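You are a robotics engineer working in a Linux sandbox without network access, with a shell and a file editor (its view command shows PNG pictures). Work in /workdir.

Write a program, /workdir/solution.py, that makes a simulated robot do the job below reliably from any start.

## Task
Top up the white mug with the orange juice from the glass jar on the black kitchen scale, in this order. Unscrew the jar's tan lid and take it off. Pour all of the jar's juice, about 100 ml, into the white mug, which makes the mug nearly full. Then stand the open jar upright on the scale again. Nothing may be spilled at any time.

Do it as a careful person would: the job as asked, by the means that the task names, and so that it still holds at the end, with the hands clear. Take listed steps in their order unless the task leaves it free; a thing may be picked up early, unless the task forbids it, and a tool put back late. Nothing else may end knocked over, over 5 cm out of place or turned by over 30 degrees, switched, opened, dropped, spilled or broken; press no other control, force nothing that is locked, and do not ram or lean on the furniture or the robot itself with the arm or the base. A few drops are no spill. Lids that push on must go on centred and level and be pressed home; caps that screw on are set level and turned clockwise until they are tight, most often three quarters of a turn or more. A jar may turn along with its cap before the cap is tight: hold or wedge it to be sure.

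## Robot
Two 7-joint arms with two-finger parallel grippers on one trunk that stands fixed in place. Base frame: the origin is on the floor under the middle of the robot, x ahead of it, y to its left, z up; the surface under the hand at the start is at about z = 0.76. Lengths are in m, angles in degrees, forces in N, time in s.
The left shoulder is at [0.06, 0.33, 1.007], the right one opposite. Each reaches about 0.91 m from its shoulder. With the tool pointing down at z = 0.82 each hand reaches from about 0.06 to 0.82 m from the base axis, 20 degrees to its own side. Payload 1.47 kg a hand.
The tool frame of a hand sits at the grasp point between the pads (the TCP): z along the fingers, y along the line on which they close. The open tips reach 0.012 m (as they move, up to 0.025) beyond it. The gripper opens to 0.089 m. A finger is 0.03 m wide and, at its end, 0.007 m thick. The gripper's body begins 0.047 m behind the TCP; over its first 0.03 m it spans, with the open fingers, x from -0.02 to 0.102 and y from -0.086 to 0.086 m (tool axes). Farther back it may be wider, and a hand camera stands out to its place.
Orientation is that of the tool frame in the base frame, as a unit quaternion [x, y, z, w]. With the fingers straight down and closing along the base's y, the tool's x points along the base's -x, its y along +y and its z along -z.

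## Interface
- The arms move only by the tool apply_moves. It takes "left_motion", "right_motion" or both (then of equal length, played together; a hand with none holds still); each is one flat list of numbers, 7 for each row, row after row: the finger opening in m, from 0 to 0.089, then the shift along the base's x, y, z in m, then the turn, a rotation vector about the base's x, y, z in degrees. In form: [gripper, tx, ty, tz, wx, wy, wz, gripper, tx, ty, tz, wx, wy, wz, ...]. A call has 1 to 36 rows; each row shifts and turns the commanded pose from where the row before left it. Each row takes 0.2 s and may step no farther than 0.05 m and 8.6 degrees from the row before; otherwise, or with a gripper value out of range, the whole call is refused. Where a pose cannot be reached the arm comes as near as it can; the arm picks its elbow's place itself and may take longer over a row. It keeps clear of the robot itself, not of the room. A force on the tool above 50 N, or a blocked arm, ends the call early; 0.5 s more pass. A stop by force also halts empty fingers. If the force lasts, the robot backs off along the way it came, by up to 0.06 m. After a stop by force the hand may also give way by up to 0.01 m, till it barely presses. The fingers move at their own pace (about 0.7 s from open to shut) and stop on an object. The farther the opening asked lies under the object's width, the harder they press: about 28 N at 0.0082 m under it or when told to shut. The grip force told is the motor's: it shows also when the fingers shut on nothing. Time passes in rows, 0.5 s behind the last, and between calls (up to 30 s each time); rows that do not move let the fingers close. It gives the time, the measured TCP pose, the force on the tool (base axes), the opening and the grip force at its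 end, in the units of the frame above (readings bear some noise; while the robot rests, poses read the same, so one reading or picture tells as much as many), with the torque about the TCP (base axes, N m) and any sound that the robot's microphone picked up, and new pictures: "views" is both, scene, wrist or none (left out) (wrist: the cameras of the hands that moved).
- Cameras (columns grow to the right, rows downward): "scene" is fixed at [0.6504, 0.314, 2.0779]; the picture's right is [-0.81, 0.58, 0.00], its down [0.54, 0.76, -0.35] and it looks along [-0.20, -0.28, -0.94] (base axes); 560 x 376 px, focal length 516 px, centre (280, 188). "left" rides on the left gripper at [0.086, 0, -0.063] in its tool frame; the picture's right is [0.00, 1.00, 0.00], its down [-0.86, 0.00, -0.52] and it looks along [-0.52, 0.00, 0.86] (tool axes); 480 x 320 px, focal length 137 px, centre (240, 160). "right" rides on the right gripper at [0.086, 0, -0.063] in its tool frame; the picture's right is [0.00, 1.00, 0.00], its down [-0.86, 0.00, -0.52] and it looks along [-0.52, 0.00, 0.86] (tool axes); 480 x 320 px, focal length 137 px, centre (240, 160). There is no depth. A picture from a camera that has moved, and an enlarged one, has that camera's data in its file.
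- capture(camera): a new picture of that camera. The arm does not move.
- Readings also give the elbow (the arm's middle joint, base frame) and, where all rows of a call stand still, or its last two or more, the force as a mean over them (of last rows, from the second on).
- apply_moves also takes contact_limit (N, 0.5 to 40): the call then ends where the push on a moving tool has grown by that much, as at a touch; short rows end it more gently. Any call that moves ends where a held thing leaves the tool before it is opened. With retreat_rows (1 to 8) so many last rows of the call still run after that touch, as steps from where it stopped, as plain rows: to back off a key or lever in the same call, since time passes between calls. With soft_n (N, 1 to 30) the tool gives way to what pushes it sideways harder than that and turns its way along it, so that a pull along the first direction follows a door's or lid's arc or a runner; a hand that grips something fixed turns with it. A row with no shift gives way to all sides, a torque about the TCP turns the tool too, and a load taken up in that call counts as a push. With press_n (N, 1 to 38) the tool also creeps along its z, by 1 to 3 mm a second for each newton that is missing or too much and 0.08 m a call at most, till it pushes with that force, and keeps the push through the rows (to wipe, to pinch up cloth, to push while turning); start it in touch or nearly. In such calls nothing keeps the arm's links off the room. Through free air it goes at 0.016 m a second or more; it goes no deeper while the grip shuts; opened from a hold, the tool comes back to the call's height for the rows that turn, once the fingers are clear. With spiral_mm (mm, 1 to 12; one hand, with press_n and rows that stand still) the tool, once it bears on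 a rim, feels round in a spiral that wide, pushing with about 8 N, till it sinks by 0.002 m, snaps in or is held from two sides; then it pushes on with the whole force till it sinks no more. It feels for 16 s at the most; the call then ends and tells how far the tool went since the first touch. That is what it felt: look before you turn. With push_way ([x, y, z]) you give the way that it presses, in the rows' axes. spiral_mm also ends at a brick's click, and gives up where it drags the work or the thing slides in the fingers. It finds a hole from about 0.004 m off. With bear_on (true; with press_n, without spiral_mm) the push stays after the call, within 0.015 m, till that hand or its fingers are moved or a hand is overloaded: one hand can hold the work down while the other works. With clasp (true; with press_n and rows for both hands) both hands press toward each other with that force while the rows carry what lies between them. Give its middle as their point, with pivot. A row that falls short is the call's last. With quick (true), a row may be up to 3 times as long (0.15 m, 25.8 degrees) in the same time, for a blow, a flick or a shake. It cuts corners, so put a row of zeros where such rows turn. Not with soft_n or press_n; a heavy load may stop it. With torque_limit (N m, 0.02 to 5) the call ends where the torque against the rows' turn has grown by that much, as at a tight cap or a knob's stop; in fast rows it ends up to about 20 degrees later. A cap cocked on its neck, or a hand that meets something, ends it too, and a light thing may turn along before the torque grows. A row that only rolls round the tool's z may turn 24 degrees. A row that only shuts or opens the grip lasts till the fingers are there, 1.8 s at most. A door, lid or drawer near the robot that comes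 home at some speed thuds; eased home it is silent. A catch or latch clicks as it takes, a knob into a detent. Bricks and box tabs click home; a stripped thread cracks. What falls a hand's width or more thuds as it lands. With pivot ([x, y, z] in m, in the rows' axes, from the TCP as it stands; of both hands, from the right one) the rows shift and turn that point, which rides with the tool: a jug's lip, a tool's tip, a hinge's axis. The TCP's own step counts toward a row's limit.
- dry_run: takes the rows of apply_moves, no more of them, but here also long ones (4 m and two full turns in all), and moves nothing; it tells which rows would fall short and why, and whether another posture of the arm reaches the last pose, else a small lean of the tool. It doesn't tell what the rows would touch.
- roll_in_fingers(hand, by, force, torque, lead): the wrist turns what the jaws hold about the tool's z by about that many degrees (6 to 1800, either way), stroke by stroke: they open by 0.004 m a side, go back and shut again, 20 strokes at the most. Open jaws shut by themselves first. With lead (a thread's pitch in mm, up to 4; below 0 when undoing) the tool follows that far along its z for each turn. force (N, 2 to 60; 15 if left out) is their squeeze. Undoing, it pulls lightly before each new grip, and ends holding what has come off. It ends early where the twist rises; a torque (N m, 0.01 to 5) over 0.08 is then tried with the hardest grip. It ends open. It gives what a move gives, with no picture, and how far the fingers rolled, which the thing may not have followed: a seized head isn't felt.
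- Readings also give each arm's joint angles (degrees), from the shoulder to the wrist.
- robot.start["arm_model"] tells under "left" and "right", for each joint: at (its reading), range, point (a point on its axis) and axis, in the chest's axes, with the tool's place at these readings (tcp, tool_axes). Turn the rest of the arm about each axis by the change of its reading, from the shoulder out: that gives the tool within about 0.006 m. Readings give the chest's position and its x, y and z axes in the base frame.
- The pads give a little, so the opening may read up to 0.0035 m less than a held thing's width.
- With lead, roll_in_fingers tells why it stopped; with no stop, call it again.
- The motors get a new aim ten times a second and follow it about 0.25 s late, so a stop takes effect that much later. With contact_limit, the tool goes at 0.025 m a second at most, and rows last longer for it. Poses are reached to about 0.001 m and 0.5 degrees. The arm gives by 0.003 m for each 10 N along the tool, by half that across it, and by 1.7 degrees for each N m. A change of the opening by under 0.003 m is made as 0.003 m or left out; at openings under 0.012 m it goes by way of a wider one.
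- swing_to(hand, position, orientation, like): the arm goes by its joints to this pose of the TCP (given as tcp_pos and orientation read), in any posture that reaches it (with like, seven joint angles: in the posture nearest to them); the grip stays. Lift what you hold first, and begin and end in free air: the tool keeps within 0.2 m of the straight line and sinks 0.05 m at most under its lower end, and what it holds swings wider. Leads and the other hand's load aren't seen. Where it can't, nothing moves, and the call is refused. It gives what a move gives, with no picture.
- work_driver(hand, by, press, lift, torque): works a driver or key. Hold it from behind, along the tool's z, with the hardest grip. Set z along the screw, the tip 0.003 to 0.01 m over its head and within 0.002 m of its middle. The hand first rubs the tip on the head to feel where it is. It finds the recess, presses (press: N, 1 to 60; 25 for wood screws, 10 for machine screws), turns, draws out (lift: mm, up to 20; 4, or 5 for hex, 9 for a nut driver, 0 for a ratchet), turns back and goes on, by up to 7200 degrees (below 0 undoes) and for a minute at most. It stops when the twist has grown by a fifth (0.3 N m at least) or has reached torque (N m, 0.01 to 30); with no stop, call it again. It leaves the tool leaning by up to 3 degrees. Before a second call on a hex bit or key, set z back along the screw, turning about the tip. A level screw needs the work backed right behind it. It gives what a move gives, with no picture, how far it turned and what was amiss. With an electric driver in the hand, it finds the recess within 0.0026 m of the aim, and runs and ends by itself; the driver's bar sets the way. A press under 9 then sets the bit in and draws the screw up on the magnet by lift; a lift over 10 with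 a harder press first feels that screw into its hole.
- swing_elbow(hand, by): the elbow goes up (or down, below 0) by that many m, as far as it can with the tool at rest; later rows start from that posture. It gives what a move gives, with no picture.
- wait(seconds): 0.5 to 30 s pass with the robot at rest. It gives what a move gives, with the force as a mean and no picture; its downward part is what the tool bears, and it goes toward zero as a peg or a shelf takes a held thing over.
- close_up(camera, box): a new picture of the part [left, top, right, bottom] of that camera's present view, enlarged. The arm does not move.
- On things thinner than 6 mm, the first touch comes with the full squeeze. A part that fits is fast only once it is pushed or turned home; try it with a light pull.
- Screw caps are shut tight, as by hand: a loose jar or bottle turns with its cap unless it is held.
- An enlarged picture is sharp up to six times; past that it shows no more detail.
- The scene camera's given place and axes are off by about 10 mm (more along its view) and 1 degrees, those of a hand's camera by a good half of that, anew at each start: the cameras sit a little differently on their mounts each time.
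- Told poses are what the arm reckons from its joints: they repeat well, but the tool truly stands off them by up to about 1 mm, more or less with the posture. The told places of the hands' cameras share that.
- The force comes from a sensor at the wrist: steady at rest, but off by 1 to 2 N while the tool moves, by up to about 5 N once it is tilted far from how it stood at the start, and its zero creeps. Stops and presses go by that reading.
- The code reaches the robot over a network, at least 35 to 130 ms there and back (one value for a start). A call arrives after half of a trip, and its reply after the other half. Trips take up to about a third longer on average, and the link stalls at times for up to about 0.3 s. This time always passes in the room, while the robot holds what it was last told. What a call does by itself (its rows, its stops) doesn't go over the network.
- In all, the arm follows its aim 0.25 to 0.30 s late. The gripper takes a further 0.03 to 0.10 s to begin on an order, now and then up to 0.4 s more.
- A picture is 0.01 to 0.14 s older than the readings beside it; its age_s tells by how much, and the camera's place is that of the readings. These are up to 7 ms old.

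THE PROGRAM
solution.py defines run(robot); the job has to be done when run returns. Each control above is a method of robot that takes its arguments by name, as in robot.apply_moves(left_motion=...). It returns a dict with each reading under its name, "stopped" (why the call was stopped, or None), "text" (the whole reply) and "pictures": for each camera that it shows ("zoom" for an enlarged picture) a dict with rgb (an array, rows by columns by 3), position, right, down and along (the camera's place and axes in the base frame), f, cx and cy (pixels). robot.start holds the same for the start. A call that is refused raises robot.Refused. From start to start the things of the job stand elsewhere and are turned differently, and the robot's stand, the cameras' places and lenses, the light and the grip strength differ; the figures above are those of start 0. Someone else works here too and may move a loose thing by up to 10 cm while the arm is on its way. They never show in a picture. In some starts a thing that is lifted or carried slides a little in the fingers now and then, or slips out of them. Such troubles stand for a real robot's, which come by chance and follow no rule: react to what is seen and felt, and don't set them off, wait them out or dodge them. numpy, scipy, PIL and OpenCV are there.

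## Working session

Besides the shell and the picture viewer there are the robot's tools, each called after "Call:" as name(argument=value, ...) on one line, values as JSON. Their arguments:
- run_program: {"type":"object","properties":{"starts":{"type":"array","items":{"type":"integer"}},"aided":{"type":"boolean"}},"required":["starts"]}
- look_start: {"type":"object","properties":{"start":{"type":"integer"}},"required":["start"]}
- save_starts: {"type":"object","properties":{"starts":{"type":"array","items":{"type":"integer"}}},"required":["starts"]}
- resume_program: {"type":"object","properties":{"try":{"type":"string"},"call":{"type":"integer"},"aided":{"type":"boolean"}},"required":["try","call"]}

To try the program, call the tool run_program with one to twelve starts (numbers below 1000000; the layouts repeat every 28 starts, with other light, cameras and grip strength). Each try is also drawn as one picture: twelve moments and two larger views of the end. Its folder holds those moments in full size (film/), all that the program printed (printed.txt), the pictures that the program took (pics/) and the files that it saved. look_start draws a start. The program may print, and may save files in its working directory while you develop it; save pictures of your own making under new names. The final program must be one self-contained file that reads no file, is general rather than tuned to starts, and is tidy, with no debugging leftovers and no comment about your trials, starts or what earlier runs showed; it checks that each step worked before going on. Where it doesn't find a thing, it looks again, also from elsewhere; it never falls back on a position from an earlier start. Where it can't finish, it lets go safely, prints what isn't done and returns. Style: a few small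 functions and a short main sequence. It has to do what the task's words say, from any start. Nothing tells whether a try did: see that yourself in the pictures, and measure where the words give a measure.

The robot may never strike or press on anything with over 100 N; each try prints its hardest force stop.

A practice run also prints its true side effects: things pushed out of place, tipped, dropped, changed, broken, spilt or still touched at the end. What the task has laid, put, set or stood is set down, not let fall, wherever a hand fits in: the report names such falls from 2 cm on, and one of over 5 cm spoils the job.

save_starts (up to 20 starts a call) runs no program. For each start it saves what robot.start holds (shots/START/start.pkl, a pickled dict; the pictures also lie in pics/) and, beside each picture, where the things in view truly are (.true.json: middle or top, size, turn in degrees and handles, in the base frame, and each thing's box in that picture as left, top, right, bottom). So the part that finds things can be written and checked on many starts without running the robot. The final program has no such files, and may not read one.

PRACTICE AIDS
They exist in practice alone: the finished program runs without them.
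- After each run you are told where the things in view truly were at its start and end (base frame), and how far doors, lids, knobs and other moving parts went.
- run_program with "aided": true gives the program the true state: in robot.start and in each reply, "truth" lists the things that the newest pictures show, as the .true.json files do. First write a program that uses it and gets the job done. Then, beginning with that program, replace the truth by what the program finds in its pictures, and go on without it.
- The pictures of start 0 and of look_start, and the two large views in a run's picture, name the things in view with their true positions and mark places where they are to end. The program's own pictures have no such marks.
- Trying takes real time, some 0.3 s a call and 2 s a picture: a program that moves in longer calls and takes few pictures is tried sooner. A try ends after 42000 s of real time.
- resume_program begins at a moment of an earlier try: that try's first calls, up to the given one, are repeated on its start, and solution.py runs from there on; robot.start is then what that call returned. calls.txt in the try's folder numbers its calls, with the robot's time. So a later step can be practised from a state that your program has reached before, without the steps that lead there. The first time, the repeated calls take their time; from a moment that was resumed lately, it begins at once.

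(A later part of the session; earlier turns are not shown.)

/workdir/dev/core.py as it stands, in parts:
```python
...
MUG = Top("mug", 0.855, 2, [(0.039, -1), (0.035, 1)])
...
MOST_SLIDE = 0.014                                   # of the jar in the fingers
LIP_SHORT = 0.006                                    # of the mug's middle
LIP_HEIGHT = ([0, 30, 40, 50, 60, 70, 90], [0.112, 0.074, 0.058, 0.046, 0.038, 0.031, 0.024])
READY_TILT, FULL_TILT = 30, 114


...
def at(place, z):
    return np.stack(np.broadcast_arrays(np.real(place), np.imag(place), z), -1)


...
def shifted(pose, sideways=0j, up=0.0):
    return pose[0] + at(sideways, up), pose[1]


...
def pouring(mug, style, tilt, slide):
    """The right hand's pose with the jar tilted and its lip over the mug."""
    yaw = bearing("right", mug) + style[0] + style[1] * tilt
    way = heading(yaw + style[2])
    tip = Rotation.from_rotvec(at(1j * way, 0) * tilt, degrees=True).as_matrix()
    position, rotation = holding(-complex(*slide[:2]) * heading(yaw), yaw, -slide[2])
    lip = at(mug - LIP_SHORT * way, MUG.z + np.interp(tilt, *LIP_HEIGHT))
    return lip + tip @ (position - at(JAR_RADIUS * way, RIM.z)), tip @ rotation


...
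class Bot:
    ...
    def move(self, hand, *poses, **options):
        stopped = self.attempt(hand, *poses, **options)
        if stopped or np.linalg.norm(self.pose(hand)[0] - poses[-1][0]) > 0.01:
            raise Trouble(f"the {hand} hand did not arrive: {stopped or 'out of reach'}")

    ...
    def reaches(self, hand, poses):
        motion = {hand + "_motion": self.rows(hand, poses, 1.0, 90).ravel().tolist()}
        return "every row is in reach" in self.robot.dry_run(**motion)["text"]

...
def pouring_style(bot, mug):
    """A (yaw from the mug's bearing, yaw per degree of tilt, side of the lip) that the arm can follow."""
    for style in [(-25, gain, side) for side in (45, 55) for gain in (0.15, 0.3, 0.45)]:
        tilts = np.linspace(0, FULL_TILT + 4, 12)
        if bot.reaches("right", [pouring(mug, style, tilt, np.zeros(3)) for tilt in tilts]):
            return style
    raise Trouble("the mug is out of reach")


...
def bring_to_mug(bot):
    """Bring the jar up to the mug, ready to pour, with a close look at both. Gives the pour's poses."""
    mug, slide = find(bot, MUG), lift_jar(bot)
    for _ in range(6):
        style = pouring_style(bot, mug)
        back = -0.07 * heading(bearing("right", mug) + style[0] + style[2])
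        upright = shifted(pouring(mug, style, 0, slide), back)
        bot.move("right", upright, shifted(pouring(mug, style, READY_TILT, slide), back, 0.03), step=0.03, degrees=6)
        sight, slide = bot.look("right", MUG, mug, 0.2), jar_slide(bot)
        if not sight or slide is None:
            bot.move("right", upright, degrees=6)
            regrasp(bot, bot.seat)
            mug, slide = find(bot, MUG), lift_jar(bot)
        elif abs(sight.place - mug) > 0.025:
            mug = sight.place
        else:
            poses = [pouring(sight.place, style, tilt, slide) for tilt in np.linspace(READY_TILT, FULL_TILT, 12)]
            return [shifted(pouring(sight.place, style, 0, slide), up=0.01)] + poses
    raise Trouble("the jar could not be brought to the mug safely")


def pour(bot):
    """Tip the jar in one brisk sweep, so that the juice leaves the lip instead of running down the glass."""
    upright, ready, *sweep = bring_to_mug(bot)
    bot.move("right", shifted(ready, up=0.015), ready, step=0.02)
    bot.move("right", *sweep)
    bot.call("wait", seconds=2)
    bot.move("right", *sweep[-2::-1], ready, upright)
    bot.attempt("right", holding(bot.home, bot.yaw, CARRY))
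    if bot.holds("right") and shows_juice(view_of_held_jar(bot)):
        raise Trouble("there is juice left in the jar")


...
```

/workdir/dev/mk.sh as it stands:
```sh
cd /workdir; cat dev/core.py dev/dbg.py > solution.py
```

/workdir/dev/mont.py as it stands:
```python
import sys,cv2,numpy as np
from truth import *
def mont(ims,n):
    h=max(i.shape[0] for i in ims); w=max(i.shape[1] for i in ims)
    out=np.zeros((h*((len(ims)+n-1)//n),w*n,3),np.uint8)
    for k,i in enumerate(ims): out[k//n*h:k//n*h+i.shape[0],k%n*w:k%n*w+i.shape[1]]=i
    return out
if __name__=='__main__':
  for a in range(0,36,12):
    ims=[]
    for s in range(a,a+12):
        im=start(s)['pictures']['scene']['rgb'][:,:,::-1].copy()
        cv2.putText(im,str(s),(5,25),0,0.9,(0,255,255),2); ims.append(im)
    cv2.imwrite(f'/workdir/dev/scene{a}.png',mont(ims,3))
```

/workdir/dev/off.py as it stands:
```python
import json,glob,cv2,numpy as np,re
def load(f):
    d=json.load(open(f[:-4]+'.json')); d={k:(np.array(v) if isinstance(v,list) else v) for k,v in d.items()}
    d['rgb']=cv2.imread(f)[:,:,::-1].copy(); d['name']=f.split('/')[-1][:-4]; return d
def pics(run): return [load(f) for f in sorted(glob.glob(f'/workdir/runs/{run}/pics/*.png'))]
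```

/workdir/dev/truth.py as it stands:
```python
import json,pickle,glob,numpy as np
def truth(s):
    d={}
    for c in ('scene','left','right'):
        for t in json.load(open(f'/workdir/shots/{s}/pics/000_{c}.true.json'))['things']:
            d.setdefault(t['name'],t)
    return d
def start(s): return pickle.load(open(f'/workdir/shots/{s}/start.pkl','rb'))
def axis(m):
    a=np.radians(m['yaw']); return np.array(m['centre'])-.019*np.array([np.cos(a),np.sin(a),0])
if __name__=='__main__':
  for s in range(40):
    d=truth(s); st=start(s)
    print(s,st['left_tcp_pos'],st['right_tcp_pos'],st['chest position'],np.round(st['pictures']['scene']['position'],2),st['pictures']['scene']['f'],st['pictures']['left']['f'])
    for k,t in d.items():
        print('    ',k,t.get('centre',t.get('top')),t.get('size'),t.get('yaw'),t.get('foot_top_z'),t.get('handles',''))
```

```bash
cd /workdir && cp dev/core.py dev/core_v3.py && python - <<'E'
s=open('dev/core.py').read()
s=s.replace('''LIP_SHORT = 0.006                                    # of the mug's middle
LIP_HEIGHT = ([0, 30, 40, 50, 60, 70, 90], [0.112, 0.074, 0.058, 0.046, 0.038, 0.031, 0.024])
READY_TILT, FULL_TILT = 30, 114
''','''
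# The pour, row by row: the jar's tilt, and how far its lip lies past the mug's middle and over the mug's rim.
# A weak flow clings to the glass, so it is passed quickly and with the lip well forward; a strong one shoots ahead.
TILTS, LIP_PAST, LIP_OVER = np.array([
    (0, 0.000, 0.112), (30, 0.000, 0.077), (40, 0.004, 0.063), (53, 0.005, 0.045), (63, 0.000, 0.035),
    (70, -0.004, 0.030), (77, -0.005, 0.026), (85, -0.006, 0.023), (93, -0.006, 0.021), (101, -0.006, 0.021),
    (108, -0.006, 0.021), (114, -0.006, 0.021)]).T
''')
s=s.replace("lip = at(mug - LIP_SHORT * way, MUG.z + np.interp(tilt, *LIP_HEIGHT))","lip = at(mug + np.interp(tilt, TILTS, LIP_PAST) * way, MUG.z + np.interp(tilt, TILTS, LIP_OVER))")
s=s.replace('''        tilts = np.linspace(0, FULL_TILT + 4, 12)
        if bot.reaches("right", [pouring(mug, style, tilt, np.zeros(3)) for tilt in tilts]):''','''        if bot.reaches("right", [pouring(mug, style, tilt, np.zeros(3)) for tilt in (*TILTS, TILTS[-1] + 4)]):''')
s=s.replace('''        upright = shifted(pouring(mug, style, 0, slide), back)
        bot.move("right", upright, shifted(pouring(mug, style, READY_TILT, slide), back, 0.03), step=0.03, degrees=6)''','''        upright, ready = (shifted(pouring(mug, style, tilt, slide), back) for tilt in TILTS[:2])
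        bot.move("right", upright, shifted(ready, up=0.03), step=0.03, degrees=6)''')
s=s.replace('''            poses = [pouring(sight.place, style, tilt, slide) for tilt in np.linspace(READY_TILT, FULL_TILT, 12)]
            return [shifted(pouring(sight.place, style, 0, slide), up=0.01)] + poses''','''            return [pouring(sight.place, style, tilt, slide) for tilt in TILTS]''')
s=s.replace('''    bot.move("right", *sweep)
''','''    bot.move("right", *sweep, degrees=15, quick=True)
''')
s=s.replace('''*sweep[-2::-1], ready, upright)''','''*sweep[-2::-1], ready, shifted(upright, up=0.01))''')
open('dev/core.py','w').write(s)
E
diff dev/core_v3.py dev/core.py; bash dev/mk.sh; cp solution.py /tmp/s.py; python -c "import ast;ast.parse(open('/tmp/s.py').read())"
```

```text
32,34c32,38
< LIP_SHORT = 0.006                                    # of the mug's middle
< LIP_HEIGHT = ([0, 30, 40, 50, 60, 70, 90], [0.112, 0.074, 0.058, 0.046, 0.038, 0.031, 0.024])
< READY_TILT, FULL_TILT = 30, 114
---
> 
> # The pour, row by row: the jar's tilt, and how far its lip lies past the mug's middle and over the mug's rim.
> # A weak flow clings to the glass, so it is passed quickly and with the lip well forward; a strong one shoots ahead.
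> TILTS, LIP_PAST, LIP_OVER = np.array([
>     (0, 0.000, 0.112), (30, 0.000, 0.077), (40, 0.004, 0.063), (53, 0.005, 0.045), (63, 0.000, 0.035),
>     (70, -0.004, 0.030), (77, -0.005, 0.026), (85, -0.006, 0.023), (93, -0.006, 0.021), (101, -0.006, 0.021),
>     (108, -0.006, 0.021), (114, -0.006, 0.021)]).T
81c85
<     lip = at(mug - LIP_SHORT * way, MUG.z + np.interp(tilt, *LIP_HEIGHT))
---
>     lip = at(mug + np.interp(tilt, TILTS, LIP_PAST) * way, MUG.z + np.interp(tilt, TILTS, LIP_OVER))
476,477c480
<         tilts = np.linspace(0, FULL_TILT + 4, 12)
<         if bot.reaches("right", [pouring(mug, style, tilt, np.zeros(3)) for tilt in tilts]):
---
>         if bot.reaches("right", [pouring(mug, style, tilt, np.zeros(3)) for tilt in (*TILTS, TILTS[-1] + 4)]):
501,502c504,505
<         upright = shifted(pouring(mug, style, 0, slide), back)
<         bot.move("right", upright, shifted(pouring(mug, style, READY_TILT, slide), back, 0.03), step=0.03, degrees=6)
---
>         upright, ready = (shifted(pouring(mug, style, tilt, slide), back) for tilt in TILTS[:2])
>         bot.move("right", upright, shifted(ready, up=0.03), step=0.03, degrees=6)
511,512c514
<             poses = [pouring(sight.place, style, tilt, slide) for tilt in np.linspace(READY_TILT, FULL_TILT, 12)]
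<             return [shifted(pouring(sight.place, style, 0, slide), up=0.01)] + poses
---
>             return [pouring(sight.place, style, tilt, slide) for tilt in TILTS]
520c522
<     bot.move("right", *sweep)
---
>     bot.move("right", *sweep, degrees=15, quick=True)
522c524
<     bot.move("right", *sweep[-2::-1], ready, upright)
---
>     bot.move("right", *sweep[-2::-1], ready, shifted(upright, up=0.01))
```

Call:
run_program(starts=[230,236,240,248,243,245])

```text
start 230: the program ran to its end; ended at 162 s after 87 calls; force stops 0; side effects: none; picture: runs/036_start230/film.png
truly, at the start (base frame, m): frosted glass jar middle [0.778, 0.1, 0.815], turned -90.0 degrees; mug middle [0.783, -0.284, 0.807], turned -126.0 degrees; kitchen scale pan top [0.778, 0.1, 0.778], turned -90.0 degrees
truly, at the end (base frame, m): frosted glass jar middle [0.782, 0.102, 0.815], turned -89.0 degrees; mug middle [0.783, -0.284, 0.807], turned -126.0 degrees; kitchen scale pan top [0.778, 0.1, 0.778], turned -90.0 degrees; kitchen scale tare button middle [0.674, 0.045, 0.779], slid to -0.0 (shut 0.0, open 0.002); kitchen scale middle [0.76, 0.1, 0.769], turned -90.0 degrees; lid middle [0.729, 0.296, 0.773], turned -149.0 degrees; cross screwdriver middle [0.9, -0.03, 0.775], turned -96.0 degrees; marker pen middle [0.98, 0.1, 0.769], turned -10.0 degrees; hook bin middle [1.02, 0.225, 0.822], turned -90.0 degrees; steel nut middle [1.0, -0.06, 0.764], turned -59.0 degrees; steel washer middle [0.98, -0.13, 0.761], turned -33.0 degrees; steel washer middle [1.035, -0.03, 0.761], turned -81.0 degrees
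truly, parts that move: kitchen scale tare button slides from 0 (shut) to 2 (open) mm: -0 at the start, -0 to -0 on the way, -0 at the end; test box switch turns from -12 (shut) to 12 (open) degrees: -12 at the start, -12 to -12 on the way, -12 at the end; black test button slides from 0 (shut) to 2 (open) mm: -0 at the start, -0 to -0 on the way, -0 at the end; red reset button slides from 0 (shut) to 2 (open) mm: -0 at the start, -0 to -0 on the way, -0 at the end; front test outlet slides from 0 (shut) to 0 (open) mm: -0 at the start, -0 to -0 on the way, -0 at the end; rear test outlet slides from 0 (shut) to 0 (open) mm: -0 at the start, -0 to -0 on the way, -0 at the end
jar 0.7779 0.1015; REGRASP; slide [0, 0, 0]; slide [1, 0, -1];

start 236: the program ran to its end; ended at 144 s after 77 calls; force stops 0; side effects: none; picture: runs/036_start236/film.png
truly, at the start (base frame, m): frosted glass jar middle [0.628, 0.15, 0.815], turned -90.0 degrees; mug middle [0.549, -0.182, 0.807], turned -46.0 degrees; kitchen scale pan top [0.628, 0.15, 0.778], turned -90.0 degrees; kitchen scale tare button middle [0.524, 0.095, 0.779], slid to -0.0 (shut 0.0, open 0.002); lid middle [0.628, 0.15, 0.855], turned -90.0 degrees
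truly, at the end (base frame, m): frosted glass jar middle [0.629, 0.148, 0.815], turned -88.0 degrees; mug middle [0.549, -0.182, 0.807], turned -46.0 degrees; kitchen scale pan top [0.628, 0.15, 0.778], turned -90.0 degrees; kitchen scale tare button middle [0.524, 0.095, 0.779], slid to -0.0 (shut 0.0, open 0.002); kitchen scale middle [0.61, 0.15, 0.769], turned -90.0 degrees; lid middle [0.578, 0.344, 0.773], turned -170.0 degrees; cross screwdriver middle [0.75, 0.02, 0.775], turned -96.0 degrees; marker pen middle [0.83, 0.15, 0.769], turned -10.0 degrees; steel nut middle [0.85, -0.01, 0.764], turned -59.0 degrees; hook bin middle [0.87, 0.275, 0.822], turned -90.0 degrees; steel washer middle [0.83, -0.08, 0.761], turned -33.0 degrees; test box switch middle [0.759, -0.2, 0.812], turned to -12.0 degrees (shut -12.0, open 12.0); black test button middle [0.79, -0.178, 0.812], slid to -0.0 (shut 0.0, open 0.002); steel washer middle [0.885, 0.02, 0.761], turned -81.0 degrees
truly, parts that move: kitchen scale tare button slides from 0 (shut) to 2 (open) mm: -0 at the start, -0 to -0 on the way, -0 at the end; black test button slides from 0 (shut) to 2 (open) mm: -0 at the start, -0 to -0 on the way, -0 at the end; test box switch turns from -12 (shut) to 12 (open) degrees: -12 at the start, -12 to -12 on the way, -12 at the end; red reset button slides from 0 (shut) to 2 (open) mm: -0 at the start, -0 to -0 on the way, -0 at the end; front test outlet slides from 0 (shut) to 0 (open) mm: -0 at the start, -0 to -0 on the way, -0 at the end; rear test outlet slides from 0 (shut) to 0 (open) mm: -0 at the start, -0 to -0 on the way, -0 at the end
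jar 0.6272 0.1489; slide [0, 0, 0]; slide [0, 0, -1];

start 240: the program ran to its end; ended at 148 s after 77 calls; force stops 0; side effects: none; picture: runs/036_start240/film.png
truly, at the start (base frame, m): frosted glass jar middle [0.678, 0.1, 0.815], turned -90.0 degrees; mug middle [0.668, -0.106, 0.807], turned 7.0 degrees; kitchen scale pan top [0.678, 0.1, 0.778], turned -90.0 degrees
truly, at the end (base frame, m): frosted glass jar middle [0.678, 0.101, 0.815], turned -90.0 degrees; mug middle [0.668, -0.106, 0.807], turned 7.0 degrees; kitchen scale pan top [0.678, 0.1, 0.778], turned -90.0 degrees; kitchen scale tare button middle [0.574, 0.045, 0.779], slid to -0.0 (shut 0.0, open 0.002); kitchen scale middle [0.66, 0.1, 0.769], turned -90.0 degrees; lid middle [0.628, 0.296, 0.773], turned -148.0 degrees; cross screwdriver middle [0.8, -0.03, 0.775], turned -96.0 degrees; marker pen middle [0.88, 0.1, 0.769], turned -10.0 degrees; steel nut middle [0.9, -0.06, 0.764], turned -59.0 degrees; hook bin middle [0.92, 0.225, 0.822], turned -90.0 degrees; steel washer middle [0.88, -0.13, 0.761], turned -33.0 degrees; steel washer middle [0.935, -0.03, 0.761], turned -81.0 degrees; test box switch middle [0.809, -0.25, 0.812], turned to -12.0 degrees (shut -12.0, open 12.0)
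truly, parts that move: kitchen scale tare button slides from 0 (shut) to 2 (open) mm: -0 at the start, -0 to -0 on the way, -0 at the end; black test button slides from 0 (shut) to 2 (open) mm: -0 at the start, -0 to -0 on the way, -0 at the end; test box switch turns from -12 (shut) to 12 (open) degrees: -12 at the start, -12 to -12 on the way, -12 at the end; red reset button slides from 0 (shut) to 2 (open) mm: -0 at the start, -0 to -0 on the way, -0 at the end; front test outlet slides from 0 (shut) to 0 (open) mm: -0 at the start, -0 to -0 on the way, -0 at the end; rear test outlet slides from 0 (shut) to 0 (open) mm: -0 at the start, -0 to -0 on the way, -0 at the end
jar 0.6782 0.1002; slide [0, 0, 0]; slide [0, 0, 0];

start 248: the program ran to its end; ended at 158 s after 86 calls; force stops 0; side effects: none; picture: runs/036_start248/film.png
truly, at the start (base frame, m): frosted glass jar middle [0.728, 0.15, 0.815], turned -90.0 degrees; mug middle [0.675, -0.156, 0.807], turned 76.0 degrees; kitchen scale pan top [0.728, 0.15, 0.778], turned -90.0 degrees; kitchen scale tare button middle [0.624, 0.095, 0.779], slid to -0.0 (shut 0.0, open 0.002)
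truly, at the end (base frame, m): frosted glass jar middle [0.727, 0.149, 0.815], turned -92.0 degrees; mug middle [0.675, -0.156, 0.807], turned 76.0 degrees; kitchen scale pan top [0.728, 0.15, 0.778], turned -90.0 degrees; kitchen scale tare button middle [0.624, 0.095, 0.779], slid to -0.0 (shut 0.0, open 0.002); kitchen scale middle [0.71, 0.15, 0.769], turned -90.0 degrees; lid middle [0.678, 0.344, 0.773], turned -175.0 degrees; cross screwdriver middle [0.85, 0.02, 0.775], turned -96.0 degrees; marker pen middle [0.93, 0.15, 0.769], turned -10.0 degrees; steel nut middle [0.95, -0.01, 0.764], turned -59.0 degrees; hook bin middle [0.97, 0.275, 0.822], turned -90.0 degrees; steel washer middle [0.93, -0.08, 0.761], turned -33.0 degrees; steel washer middle [0.985, 0.02, 0.761], turned -81.0 degrees; test box switch middle [0.859, -0.2, 0.812], turned to -12.0 degrees (shut -12.0, open 12.0)
truly, parts that move: kitchen scale tare button slides from 0 (shut) to 2 (open) mm: -0 at the start, -0 to -0 on the way, -0 at the end; test box switch turns from -12 (shut) to 12 (open) degrees: -12 at the start, -12 to -12 on the way, -12 at the end; black test button slides from 0 (shut) to 2 (open) mm: -0 at the start, -0 to -0 on the way, -0 at the end; red reset button slides from 0 (shut) to 2 (open) mm: -0 at the start, -0 to -0 on the way, -0 at the end; front test outlet slides from 0 (shut) to 0 (open) mm: -0 at the start, -0 to -0 on the way, -0 at the end; rear test outlet slides from 0 (shut) to 0 (open) mm: -0 at the start, -0 to -0 on the way, -0 at the end
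jar 0.7271 0.1489; REGRASP; slide [0, 0, 0]; slide [0, 0, -1];

start 243: the program ran to its end; ended at 151 s after 77 calls; force stops 0; side effects: none; picture: runs/036_start243/film.png
truly, at the start (base frame, m): frosted glass jar middle [0.628, 0.15, 0.815], turned -90.0 degrees; mug middle [0.599, -0.152, 0.807], turned 43.0 degrees; kitchen scale pan top [0.628, 0.15, 0.778], turned -90.0 degrees; lid middle [0.628, 0.15, 0.855], turned -90.0 degrees; kitchen scale tare button middle [0.524, 0.095, 0.779], slid to -0.0 (shut 0.0, open 0.002)
truly, at the end (base frame, m): frosted glass jar middle [0.628, 0.15, 0.815], turned -87.0 degrees; mug middle [0.599, -0.152, 0.807], turned 43.0 degrees; kitchen scale pan top [0.628, 0.15, 0.778], turned -90.0 degrees; kitchen scale tare button middle [0.524, 0.095, 0.779], slid to -0.0 (shut 0.0, open 0.002); kitchen scale middle [0.61, 0.15, 0.769], turned -90.0 degrees; lid middle [0.579, 0.345, 0.773], turned -171.0 degrees; cross screwdriver middle [0.75, 0.02, 0.775], turned -96.0 degrees; marker pen middle [0.83, 0.15, 0.769], turned -10.0 degrees; steel nut middle [0.85, -0.01, 0.764], turned -59.0 degrees; hook bin middle [0.87, 0.275, 0.822], turned -90.0 degrees; steel washer middle [0.83, -0.08, 0.761], turned -33.0 degrees; test box switch middle [0.759, -0.2, 0.812], turned to -12.0 degrees (shut -12.0, open 12.0); black test button middle [0.79, -0.178, 0.812], slid to -0.0 (shut 0.0, open 0.002); steel washer middle [0.885, 0.02, 0.761], turned -81.0 degrees
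truly, parts that move: kitchen scale tare button slides from 0 (shut) to 2 (open) mm: -0 at the start, -0 to -0 on the way, -0 at the end; black test button slides from 0 (shut) to 2 (open) mm: -0 at the start, -0 to -0 on the way, -0 at the end; test box switch turns from -12 (shut) to 12 (open) degrees: -12 at the start, -12 to -12 on the way, -12 at the end; red reset button slides from 0 (shut) to 2 (open) mm: -0 at the start, -0 to -0 on the way, -0 at the end; front test outlet slides from 0 (shut) to 0 (open) mm: -0 at the start, -0 to -0 on the way, -0 at the end; rear test outlet slides from 0 (shut) to 0 (open) mm: -0 at the start, -0 to -0 on the way, -0 at the end
jar 0.6286 0.1504; slide [0, 0, 0]; slide [0, -1, -1];

start 245: the program ran to its end; ended at 155 s after 78 calls; force stops 0; side effects: none; picture: runs/036_start245/film.png
truly, at the start (base frame, m): frosted glass jar middle [0.628, 0.2, 0.815], turned -90.0 degrees; mug middle [0.54, -0.08, 0.807], turned -130.0 degrees; kitchen scale pan top [0.628, 0.2, 0.778], turned -90.0 degrees; lid middle [0.628, 0.2, 0.855], turned -90.0 degrees; kitchen scale tare button middle [0.524, 0.145, 0.779], slid to -0.0 (shut 0.0, open 0.002)
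truly, at the end (base frame, m): frosted glass jar middle [0.627, 0.2, 0.815], turned -85.0 degrees; mug middle [0.54, -0.08, 0.807], turned -130.0 degrees; kitchen scale pan top [0.628, 0.2, 0.778], turned -90.0 degrees; kitchen scale tare button middle [0.524, 0.145, 0.779], slid to -0.0 (shut 0.0, open 0.002); kitchen scale middle [0.61, 0.2, 0.769], turned -90.0 degrees; lid middle [0.576, 0.396, 0.773], turned -169.0 degrees; cross screwdriver middle [0.75, 0.07, 0.775], turned -96.0 degrees; marker pen middle [0.83, 0.2, 0.769], turned -10.0 degrees; steel nut middle [0.85, 0.04, 0.764], turned -59.0 degrees; hook bin middle [0.87, 0.325, 0.822], turned -90.0 degrees; steel washer middle [0.83, -0.03, 0.761], turned -33.0 degrees; test box switch middle [0.759, -0.15, 0.812], turned to -12.0 degrees (shut -12.0, open 12.0); black test button middle [0.79, -0.128, 0.812], slid to -0.0 (shut 0.0, open 0.002); steel washer middle [0.885, 0.07, 0.761], turned -81.0 degrees
truly, parts that move: kitchen scale tare button slides from 0 (shut) to 2 (open) mm: -0 at the start, -0 to -0 on the way, -0 at the end; black test button slides from 0 (shut) to 2 (open) mm: -0 at the start, -0 to -0 on the way, -0 at the end; test box switch turns from -12 (shut) to 12 (open) degrees: -12 at the start, -12 to -12 on the way, -12 at the end; red reset button slides from 0 (shut) to 2 (open) mm: -0 at the start, -0 to -0 on the way, -0 at the end; front test outlet slides from 0 (shut) to 0 (open) mm: -0 at the start, -0 to -0 on the way, -0 at the end; rear test outlet slides from 0 (shut) to 0 (open) mm: -0 at the start, -0 to -0 on the way, -0 at the end
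jar 0.6264 0.2008; slide [-1, 0, -3]; slide [-4, 0, -7];
```

```bash
cd /workdir/dev && python endr.py 036_; for d in ../runs/036_*; do grep -A2 "<< bring_to_mug" $d/log.txt | tail -1 | cut -c1-150; done
```

```text
142.2 apply r 10 2.7s [0.7804, -0.2831, 0.9227] F [0.8, 0.0, -1.6] T [0.09, 0.07, -0.1] w 0.0696 27.8 [23, 52, -8, 63, -56, 70, -22]  
125.3 apply r 10 2.6s [0.525, -0.1839, 0.9222] F [0.4, -0.5, -2.1] T [-0.02, -0.07, -0.08] w 0.068 26.7 [38, 20, 2, 111, -54, 83, 4]  
127.0 apply r 10 2.8s [0.6384, -0.1238, 0.9217] F [0.0, 0.2, -2.3] T [0.05, 0.03, -0.04] w 0.0689 27.8 [40, 42, -2, 78, -53, 85, -7]  
131.2 apply r 10 2.6s [0.573, -0.1782, 0.9219] F [0.0, 0.1, -2.0] T [0.02, -0.02, 0.02] w 0.0679 26.9 [38, 28, -1, 100, -54, 83, 1]  
134.2 apply r 10 3.5s [0.5446, -0.0801, 0.9165] F [-0.2, -0.4, -2.5] T [0.04, -0.06, 0.04] w 0.0679 25.5 [27, 32, 26, 97, -64, 92, 5]  
138.6 apply r 10 2.6s [0.6567, -0.1837, 0.9219] F [1.6, 0.7, -3.3] T [-0.14, 0.08, -0.22] w 0.068 24.0 [35, 42, -3, 78, -53, 85, -8]  
```

View /workdir/dev/z.png

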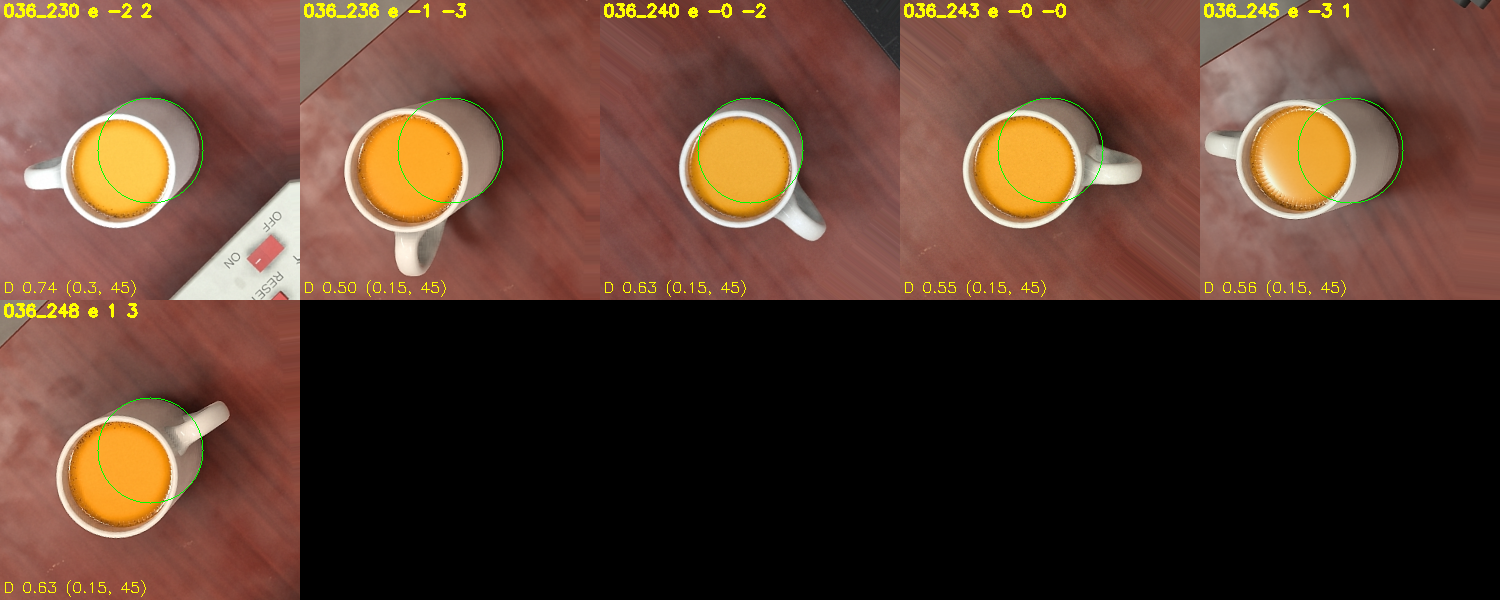

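```bash
cd /workdir/dev && grep -A5 "<< bring_to_mug" ../runs/036_start248/log.txt | cut -c1-150;  grep -B9 -A5 "<< bring_to_mug" ../runs/036_start245/log.txt | grep -E "apply|wait" | cut -c1-170
```

```text
<< bring_to_mug 
136.0 apply r 5 1.9s [0.6314, -0.1989, 0.9244] F [0.8, 1.4, -2.5] T [-0.04, 0.16, -0.22] w 0.068 23.7 [24, 10, -7, 126, -105, 28, 102]  
138.6 apply r 10 2.6s [0.6567, -0.1837, 0.9219] F [1.6, 0.7, -3.3] T [-0.14, 0.08, -0.22] w 0.068 24.0 [35, 42, -3, 78, -53, 85, -8]  
141.2 wait r 0 2.6s [0.6564, -0.1842, 0.9217] F [1.6, 0.7, -3.2] T [-0.13, 0.07, -0.22] w 0.068 23.8 [35, 42, -3, 78, -53, 86, -8]  
145.2 apply r 17 4.0s [0.638, -0.1908, 0.9472] F [1.3, 2.2, -1.1] T [-0.01, 0.24, -0.38] w 0.068 24.3 [30, 10, -8, 131, -134, 46, 153]  
147.4 apply r 8 2.2s [0.7249, 0.1485, 0.9377] F [0.6, 2.7, -0.4] T [-0.11, 0.29, -0.42] w 0.068 24.2 [38, 50, 4, 73, -120, 35, 130]  
128.5 apply r 19 5.4s [0.4747, -0.1554, 0.9573] F [0.1, -0.1, -3.7] T [0.03, -0.07, 0.01] w 0.0679 25.5 [7, -20, 18, 152, -104, 19, 100]  
130.7 apply r 5 2.2s [0.5248, -0.1007, 0.9293] F [0.0, 0.1, -3.4] T [0.02, -0.03, -0.02] w 0.0679 26.1 [9, -2, 23, 139, -106, 29, 105]  
134.2 apply r 10 3.5s [0.5446, -0.0801, 0.9165] F [-0.2, -0.4, -2.5] T [0.04, -0.06, 0.04] w 0.0679 25.5 [27, 32, 26, 97, -64, 92, 5]  
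136.8 wait r 0 2.6s [0.5447, -0.0801, 0.9165] F [0.1, -0.2, -2.6] T [0.01, -0.04, 0.0] w 0.0679 25.4 [27, 32, 26, 97, -64, 92, 5]  
140.9 apply r 17 4.1s [0.5263, -0.0934, 0.9543] F [0.2, -0.3, -2.8] T [0.01, -0.08, 0.04] w 0.0679 25.8 [14, -3, 24, 145, -132, 47, 153]  
143.0 apply r 7 2.1s [0.624, 0.2006, 0.9372] F [0.0, 0.1, -2.2] T [0.0, -0.02, -0.01] w 0.0679 25.3 [28, 44, 29, 89, -132, 48, 128]  
```

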